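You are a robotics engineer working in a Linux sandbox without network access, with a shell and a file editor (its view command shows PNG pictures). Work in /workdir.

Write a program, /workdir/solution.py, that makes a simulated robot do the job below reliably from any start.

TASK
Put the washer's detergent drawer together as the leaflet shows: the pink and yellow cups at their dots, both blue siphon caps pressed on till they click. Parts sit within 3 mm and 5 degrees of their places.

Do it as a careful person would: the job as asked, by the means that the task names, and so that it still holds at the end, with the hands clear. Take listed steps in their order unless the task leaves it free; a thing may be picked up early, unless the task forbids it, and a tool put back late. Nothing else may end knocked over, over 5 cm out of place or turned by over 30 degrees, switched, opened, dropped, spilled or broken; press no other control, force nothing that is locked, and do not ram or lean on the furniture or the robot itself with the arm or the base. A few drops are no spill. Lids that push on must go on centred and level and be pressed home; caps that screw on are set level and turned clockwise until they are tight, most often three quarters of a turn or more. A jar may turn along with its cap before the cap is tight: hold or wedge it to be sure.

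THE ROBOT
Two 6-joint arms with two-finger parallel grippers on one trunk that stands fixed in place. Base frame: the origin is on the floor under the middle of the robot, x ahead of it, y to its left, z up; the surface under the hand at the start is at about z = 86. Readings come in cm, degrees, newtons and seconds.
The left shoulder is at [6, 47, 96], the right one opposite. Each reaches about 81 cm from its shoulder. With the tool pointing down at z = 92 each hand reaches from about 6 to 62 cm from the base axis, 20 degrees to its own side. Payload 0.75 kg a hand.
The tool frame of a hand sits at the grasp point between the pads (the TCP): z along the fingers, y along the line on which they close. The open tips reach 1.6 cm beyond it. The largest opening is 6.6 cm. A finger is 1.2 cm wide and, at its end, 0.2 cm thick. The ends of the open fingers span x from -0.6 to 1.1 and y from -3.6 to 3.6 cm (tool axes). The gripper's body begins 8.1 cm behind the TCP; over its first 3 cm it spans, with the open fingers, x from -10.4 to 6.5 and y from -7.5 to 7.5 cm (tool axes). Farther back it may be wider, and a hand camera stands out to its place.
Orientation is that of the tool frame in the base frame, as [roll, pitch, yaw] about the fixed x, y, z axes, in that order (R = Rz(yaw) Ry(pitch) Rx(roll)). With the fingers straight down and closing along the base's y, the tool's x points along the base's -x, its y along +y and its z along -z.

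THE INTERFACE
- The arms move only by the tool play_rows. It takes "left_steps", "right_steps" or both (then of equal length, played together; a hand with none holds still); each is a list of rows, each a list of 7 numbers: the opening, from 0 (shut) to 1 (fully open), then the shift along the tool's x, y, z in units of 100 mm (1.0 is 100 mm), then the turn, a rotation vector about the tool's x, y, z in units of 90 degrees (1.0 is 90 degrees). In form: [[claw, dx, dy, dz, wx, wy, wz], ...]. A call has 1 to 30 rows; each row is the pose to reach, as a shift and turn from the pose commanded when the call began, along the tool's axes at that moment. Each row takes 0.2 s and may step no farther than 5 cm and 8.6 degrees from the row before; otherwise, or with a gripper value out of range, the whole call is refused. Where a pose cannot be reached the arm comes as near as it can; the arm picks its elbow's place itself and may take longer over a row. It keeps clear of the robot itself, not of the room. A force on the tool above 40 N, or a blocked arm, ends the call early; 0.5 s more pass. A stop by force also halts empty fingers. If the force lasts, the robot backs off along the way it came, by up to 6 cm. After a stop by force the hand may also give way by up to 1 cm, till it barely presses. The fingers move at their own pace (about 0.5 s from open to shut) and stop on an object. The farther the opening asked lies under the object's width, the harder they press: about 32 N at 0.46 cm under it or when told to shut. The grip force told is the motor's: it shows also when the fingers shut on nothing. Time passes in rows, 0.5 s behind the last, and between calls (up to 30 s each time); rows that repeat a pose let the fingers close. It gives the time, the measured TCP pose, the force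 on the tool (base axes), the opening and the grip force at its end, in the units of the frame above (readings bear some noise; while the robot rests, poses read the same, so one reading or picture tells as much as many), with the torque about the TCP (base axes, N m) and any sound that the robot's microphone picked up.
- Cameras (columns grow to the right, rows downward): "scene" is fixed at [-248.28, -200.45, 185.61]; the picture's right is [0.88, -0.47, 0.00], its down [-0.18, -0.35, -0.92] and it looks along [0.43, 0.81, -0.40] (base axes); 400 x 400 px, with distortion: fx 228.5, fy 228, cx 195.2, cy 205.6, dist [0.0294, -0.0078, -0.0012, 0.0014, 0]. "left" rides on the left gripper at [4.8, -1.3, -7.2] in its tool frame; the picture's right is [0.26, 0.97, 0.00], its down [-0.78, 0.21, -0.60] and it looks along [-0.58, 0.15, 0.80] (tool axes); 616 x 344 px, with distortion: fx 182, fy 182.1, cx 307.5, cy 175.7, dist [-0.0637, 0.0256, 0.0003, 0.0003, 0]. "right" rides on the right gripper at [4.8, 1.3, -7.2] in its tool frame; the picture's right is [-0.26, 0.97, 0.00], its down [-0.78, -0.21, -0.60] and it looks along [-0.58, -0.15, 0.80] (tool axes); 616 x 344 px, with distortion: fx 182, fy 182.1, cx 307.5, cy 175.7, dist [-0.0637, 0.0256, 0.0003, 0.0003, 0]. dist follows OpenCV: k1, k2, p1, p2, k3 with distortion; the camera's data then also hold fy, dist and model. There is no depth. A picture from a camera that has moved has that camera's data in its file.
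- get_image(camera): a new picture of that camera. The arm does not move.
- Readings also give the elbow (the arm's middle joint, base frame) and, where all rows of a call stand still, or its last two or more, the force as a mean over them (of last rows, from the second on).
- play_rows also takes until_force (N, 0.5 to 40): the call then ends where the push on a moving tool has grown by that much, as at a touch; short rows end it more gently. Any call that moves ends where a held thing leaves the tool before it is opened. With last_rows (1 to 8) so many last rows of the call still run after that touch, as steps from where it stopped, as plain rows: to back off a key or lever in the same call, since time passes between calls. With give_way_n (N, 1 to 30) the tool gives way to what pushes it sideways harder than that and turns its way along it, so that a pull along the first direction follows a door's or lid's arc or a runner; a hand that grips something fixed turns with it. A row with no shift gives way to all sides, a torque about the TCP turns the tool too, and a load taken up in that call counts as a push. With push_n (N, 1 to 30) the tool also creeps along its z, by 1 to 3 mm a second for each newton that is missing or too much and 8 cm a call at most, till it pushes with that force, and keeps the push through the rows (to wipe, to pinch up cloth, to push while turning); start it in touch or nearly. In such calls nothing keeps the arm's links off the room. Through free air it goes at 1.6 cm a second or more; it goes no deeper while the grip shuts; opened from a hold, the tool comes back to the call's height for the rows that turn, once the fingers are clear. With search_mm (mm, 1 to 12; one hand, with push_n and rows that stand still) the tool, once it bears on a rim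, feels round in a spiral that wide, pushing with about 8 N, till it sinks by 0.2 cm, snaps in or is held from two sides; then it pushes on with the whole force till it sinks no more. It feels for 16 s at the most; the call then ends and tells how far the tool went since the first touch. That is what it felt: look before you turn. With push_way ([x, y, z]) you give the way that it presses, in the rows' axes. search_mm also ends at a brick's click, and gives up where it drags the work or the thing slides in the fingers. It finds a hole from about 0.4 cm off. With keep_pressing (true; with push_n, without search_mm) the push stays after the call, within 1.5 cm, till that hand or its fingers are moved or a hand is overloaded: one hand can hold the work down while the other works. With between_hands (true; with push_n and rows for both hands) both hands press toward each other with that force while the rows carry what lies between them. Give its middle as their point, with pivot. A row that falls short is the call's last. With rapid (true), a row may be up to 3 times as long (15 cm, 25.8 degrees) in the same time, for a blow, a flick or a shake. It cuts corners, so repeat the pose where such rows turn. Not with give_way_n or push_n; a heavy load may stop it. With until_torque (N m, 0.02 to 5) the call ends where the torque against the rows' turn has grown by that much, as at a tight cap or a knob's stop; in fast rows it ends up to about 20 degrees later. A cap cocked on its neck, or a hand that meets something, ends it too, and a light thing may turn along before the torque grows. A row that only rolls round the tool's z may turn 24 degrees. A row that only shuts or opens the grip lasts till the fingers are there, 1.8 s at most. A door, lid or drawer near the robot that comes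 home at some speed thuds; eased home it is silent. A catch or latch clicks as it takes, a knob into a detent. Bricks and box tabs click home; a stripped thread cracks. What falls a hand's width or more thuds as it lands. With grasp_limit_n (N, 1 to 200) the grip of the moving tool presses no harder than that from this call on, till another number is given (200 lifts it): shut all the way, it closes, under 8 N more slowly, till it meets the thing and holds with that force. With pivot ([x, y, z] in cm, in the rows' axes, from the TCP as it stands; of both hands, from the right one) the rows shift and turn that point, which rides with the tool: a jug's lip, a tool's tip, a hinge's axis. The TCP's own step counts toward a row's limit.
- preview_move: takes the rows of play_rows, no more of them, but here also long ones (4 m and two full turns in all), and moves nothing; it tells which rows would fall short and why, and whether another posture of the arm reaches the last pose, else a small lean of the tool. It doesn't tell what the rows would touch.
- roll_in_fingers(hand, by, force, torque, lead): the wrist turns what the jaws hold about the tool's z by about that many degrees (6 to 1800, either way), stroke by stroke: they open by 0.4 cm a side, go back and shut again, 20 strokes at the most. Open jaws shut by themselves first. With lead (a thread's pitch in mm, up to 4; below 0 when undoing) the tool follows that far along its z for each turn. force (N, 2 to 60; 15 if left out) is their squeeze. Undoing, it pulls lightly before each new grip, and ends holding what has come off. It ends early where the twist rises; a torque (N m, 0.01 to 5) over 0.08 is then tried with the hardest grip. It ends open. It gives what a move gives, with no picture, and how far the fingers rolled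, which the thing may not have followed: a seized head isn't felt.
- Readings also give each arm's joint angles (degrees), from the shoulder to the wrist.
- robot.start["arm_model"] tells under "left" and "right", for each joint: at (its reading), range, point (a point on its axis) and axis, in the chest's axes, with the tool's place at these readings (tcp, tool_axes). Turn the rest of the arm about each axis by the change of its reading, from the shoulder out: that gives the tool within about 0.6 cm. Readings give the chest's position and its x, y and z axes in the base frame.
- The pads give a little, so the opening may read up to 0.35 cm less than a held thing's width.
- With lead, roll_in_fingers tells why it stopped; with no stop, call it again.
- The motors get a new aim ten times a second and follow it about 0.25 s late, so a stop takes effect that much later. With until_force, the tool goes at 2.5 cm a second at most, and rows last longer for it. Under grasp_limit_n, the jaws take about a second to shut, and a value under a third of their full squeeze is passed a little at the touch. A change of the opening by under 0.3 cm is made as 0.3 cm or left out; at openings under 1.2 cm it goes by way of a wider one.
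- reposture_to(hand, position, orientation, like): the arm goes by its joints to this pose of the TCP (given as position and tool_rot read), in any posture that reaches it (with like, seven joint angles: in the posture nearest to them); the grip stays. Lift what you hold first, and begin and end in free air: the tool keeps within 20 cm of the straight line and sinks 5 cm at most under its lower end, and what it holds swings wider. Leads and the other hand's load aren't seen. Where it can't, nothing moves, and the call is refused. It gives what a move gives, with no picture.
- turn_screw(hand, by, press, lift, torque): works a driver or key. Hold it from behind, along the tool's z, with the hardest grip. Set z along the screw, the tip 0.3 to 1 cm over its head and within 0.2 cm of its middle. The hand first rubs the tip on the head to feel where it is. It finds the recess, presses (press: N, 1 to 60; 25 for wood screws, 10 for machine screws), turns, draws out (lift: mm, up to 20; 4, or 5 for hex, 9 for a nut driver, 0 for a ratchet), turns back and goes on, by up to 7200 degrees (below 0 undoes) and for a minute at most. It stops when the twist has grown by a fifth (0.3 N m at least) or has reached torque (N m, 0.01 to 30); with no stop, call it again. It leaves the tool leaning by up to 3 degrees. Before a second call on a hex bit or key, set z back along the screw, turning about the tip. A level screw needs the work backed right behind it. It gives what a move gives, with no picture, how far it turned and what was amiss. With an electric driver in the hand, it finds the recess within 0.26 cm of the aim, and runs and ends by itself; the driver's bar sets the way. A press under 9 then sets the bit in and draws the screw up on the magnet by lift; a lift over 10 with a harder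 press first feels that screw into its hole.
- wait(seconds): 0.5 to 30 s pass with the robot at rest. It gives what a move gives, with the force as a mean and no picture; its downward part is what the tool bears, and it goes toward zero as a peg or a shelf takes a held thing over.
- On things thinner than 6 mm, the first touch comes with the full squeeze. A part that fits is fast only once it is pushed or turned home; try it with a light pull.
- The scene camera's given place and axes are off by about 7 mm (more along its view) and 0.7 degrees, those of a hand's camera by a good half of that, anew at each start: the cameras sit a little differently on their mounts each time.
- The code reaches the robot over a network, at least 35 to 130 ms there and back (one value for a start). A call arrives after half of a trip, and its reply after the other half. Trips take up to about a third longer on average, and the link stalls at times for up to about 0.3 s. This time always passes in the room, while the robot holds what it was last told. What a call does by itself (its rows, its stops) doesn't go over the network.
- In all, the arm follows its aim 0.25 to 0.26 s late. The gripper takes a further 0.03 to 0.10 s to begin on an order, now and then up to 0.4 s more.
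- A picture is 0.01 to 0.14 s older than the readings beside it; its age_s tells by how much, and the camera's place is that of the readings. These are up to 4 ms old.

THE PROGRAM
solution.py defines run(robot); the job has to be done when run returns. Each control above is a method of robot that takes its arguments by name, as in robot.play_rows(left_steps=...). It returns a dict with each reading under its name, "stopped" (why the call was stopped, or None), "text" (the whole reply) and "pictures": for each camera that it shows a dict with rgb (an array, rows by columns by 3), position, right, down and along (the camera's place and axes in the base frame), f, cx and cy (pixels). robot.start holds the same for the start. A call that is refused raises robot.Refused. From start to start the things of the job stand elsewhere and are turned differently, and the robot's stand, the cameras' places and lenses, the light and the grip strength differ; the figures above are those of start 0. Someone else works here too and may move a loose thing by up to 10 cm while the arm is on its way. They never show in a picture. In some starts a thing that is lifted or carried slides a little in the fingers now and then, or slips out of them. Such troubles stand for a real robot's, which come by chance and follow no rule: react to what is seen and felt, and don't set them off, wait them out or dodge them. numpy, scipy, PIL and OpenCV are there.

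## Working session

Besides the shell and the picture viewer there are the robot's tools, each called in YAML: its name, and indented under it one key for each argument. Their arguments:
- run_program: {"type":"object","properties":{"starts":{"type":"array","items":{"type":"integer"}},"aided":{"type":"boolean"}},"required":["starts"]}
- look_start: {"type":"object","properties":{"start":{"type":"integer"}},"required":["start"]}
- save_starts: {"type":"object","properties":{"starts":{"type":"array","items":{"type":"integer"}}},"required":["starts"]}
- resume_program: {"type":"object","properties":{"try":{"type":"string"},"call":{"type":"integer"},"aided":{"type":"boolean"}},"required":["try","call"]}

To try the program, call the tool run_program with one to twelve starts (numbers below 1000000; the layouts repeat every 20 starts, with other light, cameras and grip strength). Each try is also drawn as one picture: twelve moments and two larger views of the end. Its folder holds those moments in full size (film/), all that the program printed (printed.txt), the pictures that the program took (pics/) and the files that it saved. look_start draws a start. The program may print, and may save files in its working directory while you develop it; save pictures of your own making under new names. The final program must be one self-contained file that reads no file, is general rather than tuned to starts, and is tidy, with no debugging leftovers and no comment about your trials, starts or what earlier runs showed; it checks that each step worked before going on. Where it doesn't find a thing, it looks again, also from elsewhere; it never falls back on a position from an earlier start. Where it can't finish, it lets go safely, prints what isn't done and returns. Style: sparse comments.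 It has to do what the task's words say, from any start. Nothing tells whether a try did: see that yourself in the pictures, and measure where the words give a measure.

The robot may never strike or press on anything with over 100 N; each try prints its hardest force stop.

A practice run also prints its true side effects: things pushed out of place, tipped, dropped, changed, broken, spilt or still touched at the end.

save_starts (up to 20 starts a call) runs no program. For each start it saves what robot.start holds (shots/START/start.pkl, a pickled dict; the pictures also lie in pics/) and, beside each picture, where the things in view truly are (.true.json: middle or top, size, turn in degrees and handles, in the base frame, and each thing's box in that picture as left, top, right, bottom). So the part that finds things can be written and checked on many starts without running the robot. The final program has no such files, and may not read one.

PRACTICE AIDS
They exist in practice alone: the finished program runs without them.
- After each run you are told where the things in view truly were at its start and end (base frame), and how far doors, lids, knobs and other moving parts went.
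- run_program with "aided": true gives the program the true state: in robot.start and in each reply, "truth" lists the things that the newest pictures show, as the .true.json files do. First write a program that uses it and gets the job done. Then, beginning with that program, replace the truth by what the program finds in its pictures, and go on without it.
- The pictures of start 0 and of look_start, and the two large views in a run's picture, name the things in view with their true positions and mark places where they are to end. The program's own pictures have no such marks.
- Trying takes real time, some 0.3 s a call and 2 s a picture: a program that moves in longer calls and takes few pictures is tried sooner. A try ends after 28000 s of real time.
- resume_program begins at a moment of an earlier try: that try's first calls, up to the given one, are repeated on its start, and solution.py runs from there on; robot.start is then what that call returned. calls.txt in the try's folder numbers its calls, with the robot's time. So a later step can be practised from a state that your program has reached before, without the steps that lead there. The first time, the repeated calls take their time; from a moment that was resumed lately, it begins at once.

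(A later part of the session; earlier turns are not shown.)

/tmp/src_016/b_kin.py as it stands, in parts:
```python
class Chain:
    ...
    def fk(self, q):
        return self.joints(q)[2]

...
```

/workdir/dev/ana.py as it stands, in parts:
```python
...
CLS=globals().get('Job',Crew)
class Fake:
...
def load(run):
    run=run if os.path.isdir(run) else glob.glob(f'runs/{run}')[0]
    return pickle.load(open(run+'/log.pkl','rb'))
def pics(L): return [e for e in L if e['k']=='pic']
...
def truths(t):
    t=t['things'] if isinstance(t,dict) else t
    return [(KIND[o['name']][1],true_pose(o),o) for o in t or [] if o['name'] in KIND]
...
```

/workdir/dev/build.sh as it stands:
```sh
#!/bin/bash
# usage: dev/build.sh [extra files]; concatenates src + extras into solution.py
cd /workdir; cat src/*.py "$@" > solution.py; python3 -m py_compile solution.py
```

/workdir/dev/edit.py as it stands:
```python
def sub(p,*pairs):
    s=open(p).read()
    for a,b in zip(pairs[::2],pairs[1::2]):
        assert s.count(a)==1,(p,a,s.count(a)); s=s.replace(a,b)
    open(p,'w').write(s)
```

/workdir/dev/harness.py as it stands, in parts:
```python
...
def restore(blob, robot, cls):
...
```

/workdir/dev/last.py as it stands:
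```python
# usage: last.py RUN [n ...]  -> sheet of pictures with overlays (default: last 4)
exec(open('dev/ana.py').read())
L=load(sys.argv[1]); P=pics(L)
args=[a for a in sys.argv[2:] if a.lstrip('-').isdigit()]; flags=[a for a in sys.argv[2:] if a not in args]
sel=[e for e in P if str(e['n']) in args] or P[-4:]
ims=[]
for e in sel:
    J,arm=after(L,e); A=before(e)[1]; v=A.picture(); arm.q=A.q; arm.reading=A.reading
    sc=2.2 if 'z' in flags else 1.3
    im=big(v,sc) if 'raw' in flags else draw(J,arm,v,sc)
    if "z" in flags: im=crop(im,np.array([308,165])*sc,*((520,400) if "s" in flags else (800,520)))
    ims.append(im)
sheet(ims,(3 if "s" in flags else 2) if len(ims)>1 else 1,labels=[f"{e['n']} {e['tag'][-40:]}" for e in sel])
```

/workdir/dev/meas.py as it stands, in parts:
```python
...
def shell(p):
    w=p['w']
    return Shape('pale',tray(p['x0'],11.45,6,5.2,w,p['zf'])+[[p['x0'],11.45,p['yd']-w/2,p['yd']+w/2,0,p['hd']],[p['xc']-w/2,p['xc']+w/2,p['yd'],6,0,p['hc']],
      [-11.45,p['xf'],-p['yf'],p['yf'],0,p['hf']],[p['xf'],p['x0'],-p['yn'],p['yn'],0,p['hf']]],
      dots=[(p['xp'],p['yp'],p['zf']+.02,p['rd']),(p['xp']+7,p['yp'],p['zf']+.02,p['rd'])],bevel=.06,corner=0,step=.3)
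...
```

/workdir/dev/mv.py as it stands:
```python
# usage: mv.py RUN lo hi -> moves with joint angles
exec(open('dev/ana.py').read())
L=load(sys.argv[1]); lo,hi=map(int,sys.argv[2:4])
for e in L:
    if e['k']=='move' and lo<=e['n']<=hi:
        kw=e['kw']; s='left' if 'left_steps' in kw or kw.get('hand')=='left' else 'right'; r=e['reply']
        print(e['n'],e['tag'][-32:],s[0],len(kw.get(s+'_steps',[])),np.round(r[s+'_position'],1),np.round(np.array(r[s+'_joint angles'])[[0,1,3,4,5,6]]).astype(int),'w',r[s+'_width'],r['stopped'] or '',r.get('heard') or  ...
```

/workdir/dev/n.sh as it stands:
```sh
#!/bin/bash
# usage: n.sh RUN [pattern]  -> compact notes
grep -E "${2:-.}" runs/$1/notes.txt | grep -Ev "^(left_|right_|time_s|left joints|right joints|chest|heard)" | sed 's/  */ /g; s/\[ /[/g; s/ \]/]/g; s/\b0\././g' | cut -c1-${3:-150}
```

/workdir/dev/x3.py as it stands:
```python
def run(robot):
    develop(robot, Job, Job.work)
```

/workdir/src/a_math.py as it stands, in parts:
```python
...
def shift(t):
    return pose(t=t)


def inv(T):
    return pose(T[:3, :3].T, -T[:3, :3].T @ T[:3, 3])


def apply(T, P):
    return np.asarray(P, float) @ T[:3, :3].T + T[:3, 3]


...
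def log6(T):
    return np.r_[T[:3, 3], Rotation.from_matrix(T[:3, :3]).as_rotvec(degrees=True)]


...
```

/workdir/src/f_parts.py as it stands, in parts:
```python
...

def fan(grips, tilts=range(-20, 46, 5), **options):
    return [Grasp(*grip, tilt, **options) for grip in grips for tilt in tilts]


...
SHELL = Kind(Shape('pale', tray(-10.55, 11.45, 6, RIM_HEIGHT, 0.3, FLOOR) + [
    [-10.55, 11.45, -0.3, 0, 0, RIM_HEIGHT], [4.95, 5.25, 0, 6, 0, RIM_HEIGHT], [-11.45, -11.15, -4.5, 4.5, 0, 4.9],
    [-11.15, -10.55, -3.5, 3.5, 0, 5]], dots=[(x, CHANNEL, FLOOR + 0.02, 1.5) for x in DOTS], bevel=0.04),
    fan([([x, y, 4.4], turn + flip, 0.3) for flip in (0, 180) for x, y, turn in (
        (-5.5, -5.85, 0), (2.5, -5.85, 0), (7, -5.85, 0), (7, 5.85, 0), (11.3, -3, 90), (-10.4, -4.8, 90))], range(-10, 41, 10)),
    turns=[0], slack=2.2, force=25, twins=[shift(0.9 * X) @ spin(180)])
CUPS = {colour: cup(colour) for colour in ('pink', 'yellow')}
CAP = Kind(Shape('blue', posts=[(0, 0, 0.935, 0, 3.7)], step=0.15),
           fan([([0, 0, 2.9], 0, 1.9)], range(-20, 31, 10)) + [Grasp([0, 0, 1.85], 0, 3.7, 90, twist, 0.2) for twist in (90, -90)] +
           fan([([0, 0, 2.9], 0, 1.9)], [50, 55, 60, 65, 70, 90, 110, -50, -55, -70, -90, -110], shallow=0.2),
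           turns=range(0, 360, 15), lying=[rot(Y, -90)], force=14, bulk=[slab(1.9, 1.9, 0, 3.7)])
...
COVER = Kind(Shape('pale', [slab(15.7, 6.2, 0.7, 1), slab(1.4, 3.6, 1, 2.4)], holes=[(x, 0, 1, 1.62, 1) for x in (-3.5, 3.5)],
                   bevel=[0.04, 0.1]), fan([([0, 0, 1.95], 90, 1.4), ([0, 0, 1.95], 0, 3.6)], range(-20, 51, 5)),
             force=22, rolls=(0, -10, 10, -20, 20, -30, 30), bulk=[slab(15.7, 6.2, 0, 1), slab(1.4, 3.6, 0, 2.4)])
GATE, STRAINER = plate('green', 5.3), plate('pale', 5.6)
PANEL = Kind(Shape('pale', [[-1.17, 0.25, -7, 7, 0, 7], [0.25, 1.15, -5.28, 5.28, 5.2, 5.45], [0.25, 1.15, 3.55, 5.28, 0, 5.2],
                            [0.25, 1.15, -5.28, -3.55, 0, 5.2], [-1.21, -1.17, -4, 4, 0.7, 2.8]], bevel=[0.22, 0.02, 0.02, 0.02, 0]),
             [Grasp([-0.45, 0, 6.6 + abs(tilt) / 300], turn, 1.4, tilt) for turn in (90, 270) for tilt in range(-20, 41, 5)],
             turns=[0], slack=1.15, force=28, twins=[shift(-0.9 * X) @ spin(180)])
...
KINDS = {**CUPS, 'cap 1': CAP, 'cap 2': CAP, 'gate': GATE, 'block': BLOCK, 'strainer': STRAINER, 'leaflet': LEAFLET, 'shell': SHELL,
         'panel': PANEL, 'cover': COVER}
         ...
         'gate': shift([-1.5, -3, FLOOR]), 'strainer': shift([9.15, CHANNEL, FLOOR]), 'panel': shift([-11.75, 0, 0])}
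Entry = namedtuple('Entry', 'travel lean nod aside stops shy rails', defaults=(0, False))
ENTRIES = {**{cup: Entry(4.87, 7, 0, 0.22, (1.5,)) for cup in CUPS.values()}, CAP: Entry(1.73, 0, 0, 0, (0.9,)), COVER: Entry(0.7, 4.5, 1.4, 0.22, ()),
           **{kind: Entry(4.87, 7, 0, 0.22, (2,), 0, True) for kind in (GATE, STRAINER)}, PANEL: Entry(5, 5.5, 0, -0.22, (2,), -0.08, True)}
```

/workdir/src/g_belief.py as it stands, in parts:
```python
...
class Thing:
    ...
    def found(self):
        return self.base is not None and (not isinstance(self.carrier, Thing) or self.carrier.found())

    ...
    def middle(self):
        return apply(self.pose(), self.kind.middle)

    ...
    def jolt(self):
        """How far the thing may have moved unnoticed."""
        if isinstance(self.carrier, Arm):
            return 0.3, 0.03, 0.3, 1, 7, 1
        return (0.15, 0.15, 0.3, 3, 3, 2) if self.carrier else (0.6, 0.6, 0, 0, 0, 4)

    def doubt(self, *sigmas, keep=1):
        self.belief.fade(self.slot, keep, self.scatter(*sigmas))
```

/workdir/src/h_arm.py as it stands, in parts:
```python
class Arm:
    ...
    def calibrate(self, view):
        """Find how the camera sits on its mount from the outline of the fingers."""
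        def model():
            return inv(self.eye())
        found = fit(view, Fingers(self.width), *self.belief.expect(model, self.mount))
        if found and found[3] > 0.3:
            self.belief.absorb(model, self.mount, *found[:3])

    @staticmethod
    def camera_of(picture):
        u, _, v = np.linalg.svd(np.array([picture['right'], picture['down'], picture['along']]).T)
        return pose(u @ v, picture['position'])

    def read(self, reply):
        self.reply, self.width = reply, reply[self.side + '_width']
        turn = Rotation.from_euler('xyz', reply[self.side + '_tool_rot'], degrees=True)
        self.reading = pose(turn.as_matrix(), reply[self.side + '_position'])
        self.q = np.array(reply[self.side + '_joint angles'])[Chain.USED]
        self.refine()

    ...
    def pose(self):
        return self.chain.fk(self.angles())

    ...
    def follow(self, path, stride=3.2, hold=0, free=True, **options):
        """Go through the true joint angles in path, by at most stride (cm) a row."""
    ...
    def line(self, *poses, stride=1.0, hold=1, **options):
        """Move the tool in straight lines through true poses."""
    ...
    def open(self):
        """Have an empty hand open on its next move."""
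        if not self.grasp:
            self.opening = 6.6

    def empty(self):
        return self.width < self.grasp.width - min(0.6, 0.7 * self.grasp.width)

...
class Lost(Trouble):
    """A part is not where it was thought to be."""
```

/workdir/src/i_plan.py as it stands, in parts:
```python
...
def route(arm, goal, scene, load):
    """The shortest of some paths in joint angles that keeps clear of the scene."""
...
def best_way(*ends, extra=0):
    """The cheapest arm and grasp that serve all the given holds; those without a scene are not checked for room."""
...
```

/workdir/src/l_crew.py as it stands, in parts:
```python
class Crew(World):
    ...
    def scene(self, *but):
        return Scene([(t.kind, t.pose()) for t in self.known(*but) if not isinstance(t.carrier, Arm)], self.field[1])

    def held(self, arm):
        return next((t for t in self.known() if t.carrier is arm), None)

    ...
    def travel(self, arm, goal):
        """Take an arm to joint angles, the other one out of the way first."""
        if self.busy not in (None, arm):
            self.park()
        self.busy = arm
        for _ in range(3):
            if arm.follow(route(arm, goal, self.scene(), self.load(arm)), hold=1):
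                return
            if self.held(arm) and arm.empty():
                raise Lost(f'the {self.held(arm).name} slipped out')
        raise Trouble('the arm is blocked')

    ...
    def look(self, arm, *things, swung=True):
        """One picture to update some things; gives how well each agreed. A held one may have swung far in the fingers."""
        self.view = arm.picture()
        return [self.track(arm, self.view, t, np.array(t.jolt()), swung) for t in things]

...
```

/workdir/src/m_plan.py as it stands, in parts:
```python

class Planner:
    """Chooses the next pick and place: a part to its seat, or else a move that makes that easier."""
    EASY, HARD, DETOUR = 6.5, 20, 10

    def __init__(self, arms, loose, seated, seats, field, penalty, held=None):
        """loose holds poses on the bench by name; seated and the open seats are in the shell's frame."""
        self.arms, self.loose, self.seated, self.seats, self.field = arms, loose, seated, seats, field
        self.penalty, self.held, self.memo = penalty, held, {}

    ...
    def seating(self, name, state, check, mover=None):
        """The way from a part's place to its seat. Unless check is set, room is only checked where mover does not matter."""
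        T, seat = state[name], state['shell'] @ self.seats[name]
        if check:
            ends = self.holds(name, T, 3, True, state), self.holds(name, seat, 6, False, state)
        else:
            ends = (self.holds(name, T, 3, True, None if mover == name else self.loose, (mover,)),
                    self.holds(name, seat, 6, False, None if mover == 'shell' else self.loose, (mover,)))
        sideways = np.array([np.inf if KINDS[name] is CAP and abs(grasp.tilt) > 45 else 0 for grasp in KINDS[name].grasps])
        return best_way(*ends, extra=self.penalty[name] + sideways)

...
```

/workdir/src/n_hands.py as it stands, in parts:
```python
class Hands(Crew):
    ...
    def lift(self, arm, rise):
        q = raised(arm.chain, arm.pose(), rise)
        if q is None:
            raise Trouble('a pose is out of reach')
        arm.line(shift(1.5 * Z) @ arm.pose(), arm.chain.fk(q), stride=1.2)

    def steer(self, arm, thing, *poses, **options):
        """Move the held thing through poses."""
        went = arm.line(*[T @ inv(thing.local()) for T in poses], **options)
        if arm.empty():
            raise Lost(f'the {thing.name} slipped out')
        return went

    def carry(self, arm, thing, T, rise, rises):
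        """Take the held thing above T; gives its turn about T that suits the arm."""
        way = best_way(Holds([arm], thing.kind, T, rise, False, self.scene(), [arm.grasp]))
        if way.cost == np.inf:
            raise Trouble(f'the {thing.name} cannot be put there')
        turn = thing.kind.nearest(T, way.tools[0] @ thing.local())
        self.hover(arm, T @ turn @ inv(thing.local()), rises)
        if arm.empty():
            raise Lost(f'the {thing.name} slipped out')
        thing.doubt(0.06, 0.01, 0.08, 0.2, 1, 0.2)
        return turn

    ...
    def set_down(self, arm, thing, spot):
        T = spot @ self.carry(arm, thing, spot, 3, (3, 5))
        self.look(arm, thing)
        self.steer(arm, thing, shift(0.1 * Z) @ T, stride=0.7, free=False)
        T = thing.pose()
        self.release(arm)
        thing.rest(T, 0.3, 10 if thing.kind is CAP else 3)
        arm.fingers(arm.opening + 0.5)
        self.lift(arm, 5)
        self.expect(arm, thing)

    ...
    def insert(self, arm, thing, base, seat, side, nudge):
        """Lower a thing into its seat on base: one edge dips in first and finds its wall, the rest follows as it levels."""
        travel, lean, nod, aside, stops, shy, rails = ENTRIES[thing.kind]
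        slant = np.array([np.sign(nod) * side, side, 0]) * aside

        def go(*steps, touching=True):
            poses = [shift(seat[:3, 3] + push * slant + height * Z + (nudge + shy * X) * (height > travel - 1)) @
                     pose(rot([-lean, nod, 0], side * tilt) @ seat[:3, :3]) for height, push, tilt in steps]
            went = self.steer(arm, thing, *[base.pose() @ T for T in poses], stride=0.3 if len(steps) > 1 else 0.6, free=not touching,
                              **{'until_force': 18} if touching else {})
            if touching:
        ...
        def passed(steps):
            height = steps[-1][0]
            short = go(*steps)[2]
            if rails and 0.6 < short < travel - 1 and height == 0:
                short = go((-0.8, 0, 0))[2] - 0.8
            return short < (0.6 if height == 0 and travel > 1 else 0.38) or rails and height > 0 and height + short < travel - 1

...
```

```bash
cd /workdir && export OMP_NUM_THREADS=1 && (python dev/replay.py 019_start23 019_start34 019_start35 019_start36 019_start38 019_start39 017_start29 > dev/rp1.txt 2>&1 &) ; P="(PLAN|TROUBLE|GO|REPLY|TURNED|RECAL|LOCATE|width|TWIN)"; dev/n.sh 019_start35 "^\[(2[1-8][0-9])\] $P" 100 | grep -A32 "PLAN gate" | head -34; echo; dev/n.sh 019_start39 "^\[(2[7-9][0-9]|30[0-9])\] $P" 130 | head -16
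```

```text
[218] PLAN gate gate 1.25 right -15 1.40 None
[225] width 1.32 1.40 16.30
[232] GO gate [5.7 -1. 1.] miss [-.1 -1.19 -.18] [-9.39 .13 .06] F 2.20
[234] GO gate [5.7 -1. 1.] miss [-.05 -.01 .01] [.33 .26 .37] F -.80
[236] GO gate [4.87 -1. 1.] miss [.28 -.2 -.4] [-.23 -1.05 -.06] F -1.00
[238] GO gate [3.97 .9 .] miss [-.08 . .51] [.92 .27 .03] F 4.40
[241] GO gate [5.7 -1. 1.] miss [-.01 -.04 .06] [-.22 -.29 -.02] F .40
[243] GO gate [4.87 -1. 1.] miss [. -.02 .12] [.29 -.43 .09] F -.70
[245] GO gate [3.97 .9 .] miss [-.07 -.09 .54] [.21 .31 .19] F 2.50
[248] GO gate [5.7 -1. 1.] miss [.01 -.16 -.08] [-.49 .28 -.06] F -.20
[250] GO gate [5.7 -1. 1.] miss [.05 -.03 .03] [.34 -.16 .05] F -.10
[252] GO gate [4.87 -1. 1.] miss [-.1 -.15 -.07] [.27 .04 .15] F 1.20
[254] GO gate [3.97 .9 .] miss [-.15 -.06 .55] [-.06 .32 .12] F 4.10
[257] GO gate [5.7 -1. 1.] miss [-.06 .12 -.12] [.18 -.24 .11] F 1.10
[259] GO gate [4.87 -1. 1.] miss [-.03 -.04 .28] [.35 -.06 -.09] F -.10
[261] GO gate [3.97 .9 .] miss [-.16 -.1 .51] [.34 .21 .14] F 3.90
[262] TROUBLE the gate does not go in
[262] PLAN gate gate 5.86 right -15 1.40 None
[267] GO gate [5.7 -1. 1.] miss [-.02 .03 -.06] [-.1 -.08 -.29] F .30
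[269] GO gate [4.87 -1. 1.] miss [.07 -.01 .13] [.17 -.05 -.17] F -.90
[271] GO gate [3.97 .9 .] miss [-.19 . .52] [.09 .32 .02] F 3.30
[274] GO gate [5.7 -1. 1.] miss [-.02 .22 .02] [-.01 .05 -.18] F -.60
[276] GO gate [5.7 -1. 1.] miss [.14 -.02 -.07] [-.21 -.5 -.15] F -.80
[278] GO gate [5.7 -1. 1.] miss [.02 .03 -.03] [.19 .08 -.21] F 1.00
[280] GO gate [4.87 -1. 1.] miss [-.1 -.04 .35] [.11 .16 .17] F 1.60
[282] GO gate [3.97 .9 .] miss [-.11 -.74 .1] [-1.16 -.1 .82] F 1.00
[284] GO gate [2 0 0] miss [-.38 -.31 .53] [.26 .4 .19] F 5.60
[286] GO gate [0 0 0] miss [-.26 -.06 .15] [.12 .55 -.15] F 3.70

[273] width 2.72 2.80 16.20
[280] GO strainer [5.7 -1. 1.] miss [.33 -.2 -.09] [-.09 -.44 -.07] F .10
[282] GO strainer [5.7 -1. 1.] miss [.17 -.27 .01] [-.3 -.1 .02] F .10
[284] GO strainer [5.7 -1. 1.] miss [.14 -.18 -.1] [.01 -.04 .17] F -.10
[286] GO strainer [5.7 -1. 1.] miss [.07 -.06 -.05] [.2 .07 -.12] F .40
[288] GO strainer [4.87 -1. 1.] miss [.07 -.18 .1] [-.29 -.21 .13] F .50
[290] GO strainer [3.97 .9 .] miss [.41 -.26 .28] [-.28 .76 .74] F 4.40
[291] REPLY stopped in row 6 (left hand): the force on the tool changed by as much as was asked; the commanded pose now lies on th
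[292] GO strainer [2 0 0] miss [.38 -.13 2.24] [-1.01 .44 .66] F 2.20
[296] GO strainer [5.7 -1. 1.] miss [.42 -.04 -.26] [-.02 -.71 .66] F -1.50
[298] GO strainer [5.7 -1. 1.] miss [.17 -.19 -.1] [-.06 .31 -.01] F -.40
[300] GO strainer [5.7 -1. 1.] miss [.28 -.18 -.14] [-.22 -.19 .03] F 1.10
[302] GO strainer [5.7 -1. 1.] miss [.07 -.16 -.11] [-.2 .07 .2] F -.10
[304] GO strainer [4.87 -1. 1.] miss [.08 -.23 .33] [-.69 -.46 -.24] F .70
[306] GO strainer [3.97 .9 .] miss [. .18 -.06] [.26 .96 .68] F -.20
[308] GO strainer [2 0 0] miss [-.13 -.13 -.1] [-.18 1.41 .24] F -.20
```

```bash
cd /workdir && P="(PLAN|TROUBLE|REPLY|TURNED|RECAL|LOCATE|width|TWIN)"; dev/n.sh 019_start36 "^\[([4-7][0-9])\] $P" 200; echo;  dev/n.sh 019_start38 "^\[([2-4][0-9])\] $P" 200; python dev/mv.py 019_start36 55 62 | cut -c1-200; python dev/mv.py 019_start38 28 33 | cut -c1-200
```

```text
[50] PLAN yellow yellow .44 left 0 4.60 None
[57] width 4.52 4.60 11.00
[58] REPLY stopped in row 5 (left hand): the held thing left the tool; the commanded pose is now the measured one []
[61] TROUBLE the yellow slipped out
[66] LOCATE yellow 0 .49
[69] TWIN yellow
[69] LOCATE yellow 1 .54
[69] PLAN yellow yellow .87 left 15 4.60 None
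[76] width 4.52 4.60 11.50

[21] PLAN pink pink .45 left 0 4.60 None
[28] width 4.52 4.60 14.40
[31] REPLY stopped in row 6 (left hand): the held thing left the tool; the commanded pose is now the measured one []
[31] TROUBLE the pink slipped out
[36] LOCATE pink 0 .75
[36] PLAN pink pink .88 left 15 4.60 None
[43] width 4.52 4.60 14.80
55 ance/place/move/take/line/follow l 5 [30.7 13.4 89.6] [55 17 99 -2 63 53] w 6.6  
57 /advance/place/move/take/fingers l 2 [30.8 13.4 89.4] [55 17 99 -3 62 53] w 4.52  
58 ance/place/move/lift/line/follow l 5 [30.8 13.5 92.7] [55 15 97 -2 68 53] w 3.47 stopped in row 5 (left hand): the held thing left the tool; the commanded pose is now the measured one 
60 carry/hover/travel/follow/anchor l 0 [30.7 13.6 92.5] [55 15 97 -2 68 53] w 1.05  
61 fit_in/carry/hover/travel/follow l 8 [45.9 15.7 96.7] [39 31 63 -2 86 34] w 0.0  
62 genexpr>/install/recover/fingers l 2 [46.  15.7 96.7] [39 31 63 -2 86 34] w 1.0  
28 /advance/place/move/take/fingers l 2 [37.7 35.7 89.6] [ 21   3 120  -3  55  94] w 4.52  
29 ance/place/move/lift/line/follow l 5 [37.7 35.8 92.5] [ 21   0 117  -3  61  94] w 4.52  
31 fit_in/carry/hover/travel/follow l 14 [44.2 30.5 96.7] [25 12 93 -3 73 71] w 1.74 stopped in row 6 (left hand): the held thing left the tool; the commanded pose is now the measured one 
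32 >/install/recover/fingers/anchor l 0 [44.1 30.5 96.5] [25 12 93 -3 74 71] w 0.0  
33 genexpr>/install/recover/fingers l 2 [44.  30.6 96.4] [25 12 93 -3 74 71] w 2.7  
```

```bash
cd /workdir && sed -n 1,84p src/j_find.py; sleep 100; cat dev/rp1.txt | sed 's/  */ /g; s/\[ /[/g; s/ \]/]/g; s/\b0\././g'
```

```text
def agreement(kind, found, screens):
    """How well a fit explains the picture, from 0 to 1: edges met in the worst direction, times the colour's fill."""
    T, _, _, share, seen = found
    view = seen.view
    power = seen.weight[:, None] * seen.J[:, :3] ** 2
    slack = 0.03 * power.sum()
    worst = ((seen.met @ power + slack * share) / (power.sum(0) + slack)).min()
    C = apply(T, kind.core)
    uv = view.project(C)[None]
    shown = view.open_at(uv)[0]
    for S, boxes in screens:
        shown[shown] &= ~hidden(apply(inv(S), C[shown]), inv(S)[:3, 3], boxes)
    fill = view.pick(view.tone[kind.shape.colour], uv)[0][shown].mean() if shown.any() else 0.5
    floor = 0.65 if kind is STRAINER else 0.4  # the strainer's slots show what is behind it
    return (share + worst) / 2 * (floor + (1 - floor) * ramp(fill, 0.1, 0.7))


def edge_maps(view, tone):
    """Edge strength in eight directions, where the given colour is near."""
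    scale = 1 / (8 * (view.smooth.mean(2, keepdims=True) + 25))
    gx, gy = [cv2.Sobel(view.smooth, cv2.CV_32F, *order) * scale for order in ((1, 0), (0, 1))]
    near, maps = 0.15 + 0.85 * cv2.dilate(tone, np.ones((3, 3))), []
    gx, gy = [2 * g - g.mean(2, keepdims=True) * 1.42 for g in (gx, gy)]
    whole = (gx ** 2 + gy ** 2).sum(2)
    for a in np.arange(8) * np.pi / 8:
        power = ((np.cos(a) * gx + np.sin(a) * gy) ** 2).sum(2)
        maps.append((power / (whole + 1e-9)) ** 5 * power / (power + 0.03 ** 2) * near)
    return np.array(maps, np.float32)


def candidates(view, camera, kind, area, screens, count=8):
    """Poses on the bench, within area, where the picture could show the kind, best first."""
    to_camera, unexplained = inv(camera), view.free.copy()
    for S, boxes in screens:
        for box in boxes.reshape(-1, 3, 2):
            corners = apply(S, np.stack(np.meshgrid(*box), -1).reshape(-1, 3))
            if corners[:, 2].min() > 1:
                cv2.fillConvexPoly(unexplained, cv2.convexHull(view.project(corners).round().astype(np.int32)), 0)
    tone = view.tone[kind.shape.colour] * unexplained
    maps, step, found = edge_maps(view, tone), np.clip(kind.radius / 7, 0.35, 1.8), []
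    wide = lru_cache(None)(lambda r: np.array([cv2.GaussianBlur(cv2.dilate(m, np.ones((2 * r + 1,) * 2)), (0, 0), 0.6 * r) for m in maps]))
    cells = np.mgrid[area[0]:area[1]:step, area[2]:area[3]:step, 0:1].reshape(3, -1).T
    for rest in kind.rests:
        C = apply(to_camera, cells + apply(rest, kind.middle))
        uv = view.project(C).round().astype(int)
        inside = (C[:, 2] > 3) & (uv >= 0).all(1) & (uv < view.size).all(1)
        spots = cells[inside][cv2.dilate(tone, np.ones((5, 5)))[uv[inside, 1], uv[inside, 0]] > 0.5]
        upright = tipped(rest) < 1
        period = 360 / len(kind.turns) if upright else 360
        tiles = np.floor(spots[:, :2] / max(8, kind.radius * 1.3)) @ [1000, 1]
        for tile in np.unique(tiles):
            group = spots[tiles == tile]
            middle = group.mean(0)
            distance = np.linalg.norm(camera[:3, 3] - middle - BENCH * Z)
            field = wide(int(np.clip(0.5 * step * view.focal[0] / distance + 0.5, 1, 6)))
            for yaw in np.arange(0, period, min(20, np.degrees(step / kind.radius))):
                T = shift(middle) @ spin(yaw) @ rest
                P, along, _, sort, _ = kind.shape.outline(apply(inv(T), camera[:3, 3]))
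                take = np.flatnonzero(sort != CREASE)
                take = take[np.linspace(0, len(take) - 1, 70).astype(int)]
                C = apply(to_camera @ T, P[take])
                tangent = view.project(apply(to_camera @ T, P[take] + 0.05 * along[take])) - view.project(C)
                way = np.round(np.arctan2(tangent[:, 0], -tangent[:, 1]) * 8 / np.pi).astype(int) % 8
                u, v = np.moveaxis(view.project(C + ((group - middle) @ camera[:3, :3])[:, None]).round().astype(int), 2, 0)
                shown = (u >= 0) & (u < view.size[0]) & (v >= 0) & (v < view.size[1])
                u, v = u * shown, v * shown
                weight = shown * unexplained[v, u] * np.linalg.norm(tangent, axis=1)
                score = (field[way, v, u] * weight).sum(1) / (0.75 * weight.sum(1) + 0.25 * np.linalg.norm(tangent, axis=1).sum())
                found += [(score[k], shift(group[k] - middle) @ T) for k in np.argsort(-score)[:2]]
    chosen = []
    for _, T in sorted(found, key=lambda item: -item[0]):
        if len(chosen) < count and all(apart(kind, T, other) > 2.5 * step for other in chosen):
            chosen.append(T)
    return chosen


def apart(kind, A, B):
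    """How far two poses of a kind differ at its corners, at most."""
    corners = kind.skin[[0, -1]]
    return min(np.linalg.norm(apply(A @ turn, corners) - apply(B, corners), axis=1).max() for turn in kind.turns)
```

```bash
cd /workdir && export OMP_NUM_THREADS=1 && cat > dev/c5.py <<'E'
# usage: c5.py RUN lo hi [step]: errors (believed - true) in shell axes of the held thing and the shell
exec(open('dev/ana.py').read())
L=load(sys.argv[1]); lo,hi=map(int,sys.argv[2:4]); k=0
for e in pics(L):
    if lo<=e['n']<=hi and 'post' in e:
        J=restore(e['post'],Fake(),CLS); arm=J.arms[e['side']=='right']; t=J.held(arm); tr=truths(e['truth'])
        S=[T for k_,T,o in tr if k_ is SHELL]
        if not t or not S or not J.shell.found(): continue
        c=[o for k_,T,o in tr if k_ is t.kind]
        if not c: continue
        o=min(c,key=lambda o:np.linalg.norm(o['centre']-t.middle())); R=J.shell.pose()[:3,:3]; k+=1
        if k%int((sys.argv+[1])[4]): continue
        print(e['n'],t.name,((t.middle()-o['centre'])@R).round(2),'shell',log6(inv(S[0])@J.shell.pose())[[0,1,2,5]].round(2),'rel',(apply(inv(J.shell.pose()),t.middle())-apply(inv(S[0]),o['centre'])).round(2),{k[:3]:v and round(float(v),2) for k,v in e['scores'].items()})
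E
python dev/c5.py 019_start35 226 287 2 | sed 's/  */ /g; s/\[ /[/g; s/ \]/]/g; s/\b0\././g'; python dev/last.py 019_start35 229 232 238 252 282 284 z s;  cat dev/rp1.txt | sed 's/  */ /g; s/\[ /[/g; s/ \]/]/g; s/\b0\././g'
```

```text
229 gate [.26 -.09 -.17] shell [.31 -.38 .01 -.3] rel [-.04 .28 -.19] {'she': .4}
232 gate [.26 -.76 -.18] shell [.34 -.36 .01 -.28] rel [-.07 -.41 -.2] {'she': .57, 'gat': .45}
236 gate [.25 -.67 -.26] shell [.36 -.33 .01 -.26] rel [-.1 -.35 -.27] {'she': .57, 'gat': .38}
241 gate [.33 -.62 -.26] shell [.4 -.31 .01 -.22] rel [-.07 -.32 -.28] {'she': .63, 'gat': .41}
245 gate [.27 -.6 -.3] shell [.46 -.26 .01 -.27] rel [-.18 -.35 -.32] {'she': .56, 'gat': .4}
250 gate [.29 -.55 -.3] shell [.45 -.26 .01 -.32] rel [-.15 -.3 -.31] {'she': .55, 'gat': .38}
254 gate [.36 -.59 -.29] shell [.58 -.31 .01 -.24] rel [-.21 -.29 -.31] {'she': .62, 'gat': .42}
259 gate [.41 -.52 -.38] shell [.62 -.28 .02 -.33] rel [-.21 -.26 -.4] {'she': .57, 'gat': .4}
264 gate [.43 -.56 -.28] shell [.67 -.27 .02 -.39] rel [-.24 -.31 -.3] {'she': .58}
267 gate [.37 -.49 -.28] shell [.64 -.27 .02 -.33] rel [-.26 -.23 -.3] {'she': .68, 'gat': .36}
271 gate [.36 -.57 -.31] shell [.68 -.24 .02 -.43] rel [-.31 -.34 -.33] {'she': .56, 'gat': .39}
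276 gate [.43 -.48 -.29] shell [.68 -.31 .02 -.35] rel [-.25 -.19 -.31] {'she': .55, 'gat': .49}
280 gate [.46 -.5 -.3] shell [.71 -.37 .02 -.49] rel [-.24 -.15 -.32] {'she': .54, 'gat': .5}
284 gate [.42 -.5 -.38] shell [.71 -.32 .02 .41] rel [-.32 -.16 -.39] {'she': .71, 'gat': .41}
```

View /workdir/dev/v.png

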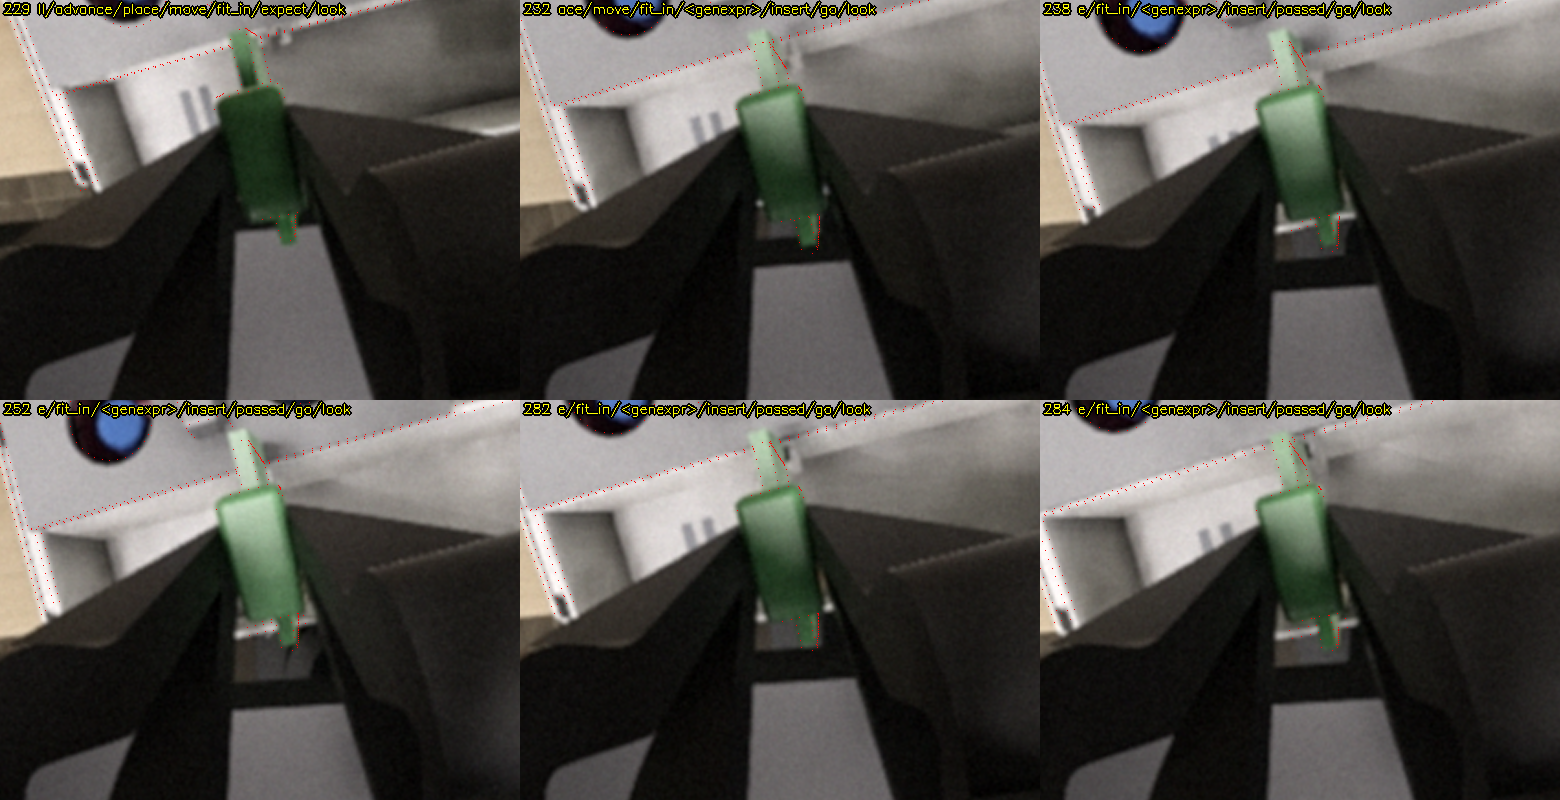

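```bash
cd /workdir && export OMP_NUM_THREADS=1 && cat dev/rp1.txt | sed 's/  */ /g; s/\[ /[/g; s/ \]/]/g; s/\b0\././g'; python - <<'E'
import sys; sys.path.insert(0,'dev')
from edit import sub
sub('src/f_parts.py',"""Entry = namedtuple('Entry', 'travel lean nod aside stops shy rails', defaults=(0, False))
ENTRIES = {**{cup: Entry(4.87, 7, 0, 0.22, (1.5,)) for cup in CUPS.values()}, CAP: Entry(1.73, 0, 0, 0, (0.9,)), COVER: Entry(0.7, 4.5, 1.4, 0.22, ()),
           **{kind: Entry(4.87, 7, 0, 0.22, (2,), 0, True) for kind in (GATE, STRAINER)}, PANEL: Entry(5, 5.5, 0, -0.22, (2,), -0.08, True)}""",
"""Entry = namedtuple('Entry', 'travel lean nod aside stops enough shy rails', defaults=(0.6, 0, False))
ENTRIES = {**{cup: Entry(4.87, 7, 0, 0.22, (1.5,)) for cup in CUPS.values()}, CAP: Entry(1.73, 0, 0, 0, (1.0,), 1.05),
           COVER: Entry(0.7, 4.5, 1.4, 0.22, (), 0.38), PANEL: Entry(5, 5.5, 0, -0.22, (2,), shy=-0.08, rails=True),
           **{kind: Entry(4.87, 7, 0, 0.22, (2,), rails=True) for kind in (GATE, STRAINER)}}""")
sub('src/n_hands.py','travel, lean, nod, aside, stops, shy, rails =','travel, lean, nod, aside, stops, enough, shy, rails =',
'(0.6 if height == 0 and travel > 1 else 0.38)','(0.38 if height else enough)',
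'''free=False)
        return False
''','''free=False)
        thing.doubt(*np.multiply(0.6, thing.jolt()))
        self.shell.doubt(0.2, 0.2, 0, 0, 0, 1)
        self.look(arm, self.shell, thing)
        return False
''',
'''        arm.line(shift(1.5 * Z) @ arm.pose(), arm.chain.fk(q), stride=1.2)
''','''        arm.line(shift(1.5 * Z) @ arm.pose(), arm.chain.fk(q), stride=1.2)
        self.check_grip(arm)
''','''        if arm.empty():
            raise Lost(f'the {thing.name} slipped out')
        return went''','''        self.check_grip(arm)
        return went''','''        if arm.empty():
            raise Lost(f'the {thing.name} slipped out')
        thing.doubt(0.06''','''        thing.doubt(0.06''')
sub('src/l_crew.py','''            if arm.follow(route(arm, goal, self.scene(), self.load(arm)), hold=1):
                return
            if self.held(arm) and arm.empty():
                raise Lost(f'the {self.held(arm).name} slipped out')
''','''            arrived = arm.follow(route(arm, goal, self.scene(), self.load(arm)), hold=1)
            self.check_grip(arm)
            if arrived:
                return
''','''    @staticmethod
    def home(arm):''','''    def check_grip(self, arm):
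        if arm.grasp and arm.empty():
            raise Lost(f'the {self.held(arm).name} slipped out')

    @staticmethod
    def home(arm):''')
sub('src/h_arm.py','''        return self.width < self.grasp.width - min(0.6, 0.7 * self.grasp.width)''',
'''        return self.width < self.grasp.width - min(0.6, 0.7 * self.grasp.width) or 'left the tool' in str(self.reply['stopped'])''')
sub('src/m_plan.py','''        return best_way(*ends, extra=self.penalty[name] + sideways)''','''        return best_way(*ends, extra=self.penalty[name] + blindness(KINDS[name]))''',
'''        sideways = np.array([np.inf if KINDS[name] is CAP and abs(grasp.tilt) > 45 else 0 for grasp in KINDS[name].grasps])
''','','''class Planner:''','''def blindness(kind):
    """By grasp, what it costs that the camera sees the part only from above, or no longer sees its seat."""
    tilt = np.array([grasp.tilt for grasp in kind.grasps])
    return np.where(np.abs(tilt) > 50, np.inf, np.maximum(0, -tilt / 13) ** 2 * ENTRIES[kind].rails + np.maximum(0, (tilt - 28) / 10) ** 2)


class Planner:''')
E
grep -n "50, 55" src/f_parts.py
```

```text
89:           fan([([0, 0, 2.9], 0, 1.9)], [50, 55, 60, 65, 70, 90, 110, -50, -55, -70, -90, -110], shallow=0.2),
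```

```bash
cd /workdir && export OMP_NUM_THREADS=1 && grep -c "blindness" src/m_plan.py && python - <<'E'
import sys; sys.path.insert(0,'dev')
from edit import sub
sub('src/m_plan.py','np.abs(tilt) > 50','np.abs(tilt) > 45')
sub('src/f_parts.py','range(-20, 51, 5)','range(-20, 46, 5)')
E
pgrep -af replay.py; cat dev/rp1.txt | sed 's/  */ /g; s/\[ /[/g; s/ \]/]/g; s/\b0\././g'
```

```text
2
```

```bash
cd /workdir && export OMP_NUM_THREADS=1 && timeout 550 python dev/p4.py all 2>&1 | cut -c1-170 | tail -22; cat dev/rp1.txt | sed 's/  */ /g; s/\[ /[/g; s/ \]/]/g; s/\b0\././g'
```

```text
('cap', 'air') 54 [. . -.05 . . .37] [. . .16 . . .68]
('cap', 'touch') 52 [.01 .02 -.12 -.05 -.01 .59] [.12 .09 .11 .11 .07 1.79]
('cov', 'air') 11 [. . .09 . . .46] [. . .14 . . 2.68]
('cov', 'touch') 41 [-.04 .01 .11 .09 .04 .55] [.11 .12 .07 .1 .1 1.28]
('gat', 'air') 9 [. . -.06 . . .76] [. . .15 . . 1.11]
('gat', 'touch') 83 [-.01 -.08 -.2 -.12 .07 1.08] [.18 .15 .21 .17 .12 3.35]
('pan', 'air') 11 [. . . . . .73] [. . .19 . . .52]
('pan', 'touch') 55 [-.01 .04 .05 -.06 .02 .73] [.17 .18 .26 .16 .17 .57]
('pin', 'air') 8 [. . .02 . . .71] [. . .03 . . .36]
('pin', 'touch') 45 [-.02 .03 -.03 -.03 -.02 .58] [.05 .08 .07 .08 .05 1.12]
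('str', 'air') 7 [. . -.02 . . .73] [. . .1 . . .5]
('str', 'touch') 56 [-.04 -.01 .07 .03 -.02 .62] [.09 .08 .1 .1 .07 .79]
('yel', 'air') 8 [. . .02 . . .75] [. . 1.03 . . 16.56]
('yel', 'touch') 47 [-.02 .06 -.01 -.06 -.02 .3] [.04 .05 .03 .05 .04 .33]
cap/bench .79>.59 cap/hand .69>.48 cap/seat .71>.62 cov/bench .66>.49 cov/hand .55>.17 cov/seat .58>.49 gat/bench .60>.47 gat/hand .51>.32 gat/seat .60>.38 pan/bench .53>.32 pan/hand .50>.34 pan/seat .62>.49 pin/bench .57>.50 pin/hand .54>.41 pin/seat .54>.39 she/bench .58>.30 str/bench .50>.32 str/hand .45>.31 str/seat .54>.46 yel/bench .64>.55 yel/hand .51>.29 yel/seat .47>.19
```

```bash
cd /workdir && export OMP_NUM_THREADS=1 && dev/build.sh dev/harness.py dev/x3.py && (nohup python -u dev/p4.py all > dev/p4.txt 2>&1 &)
```

```text
(no output)
```

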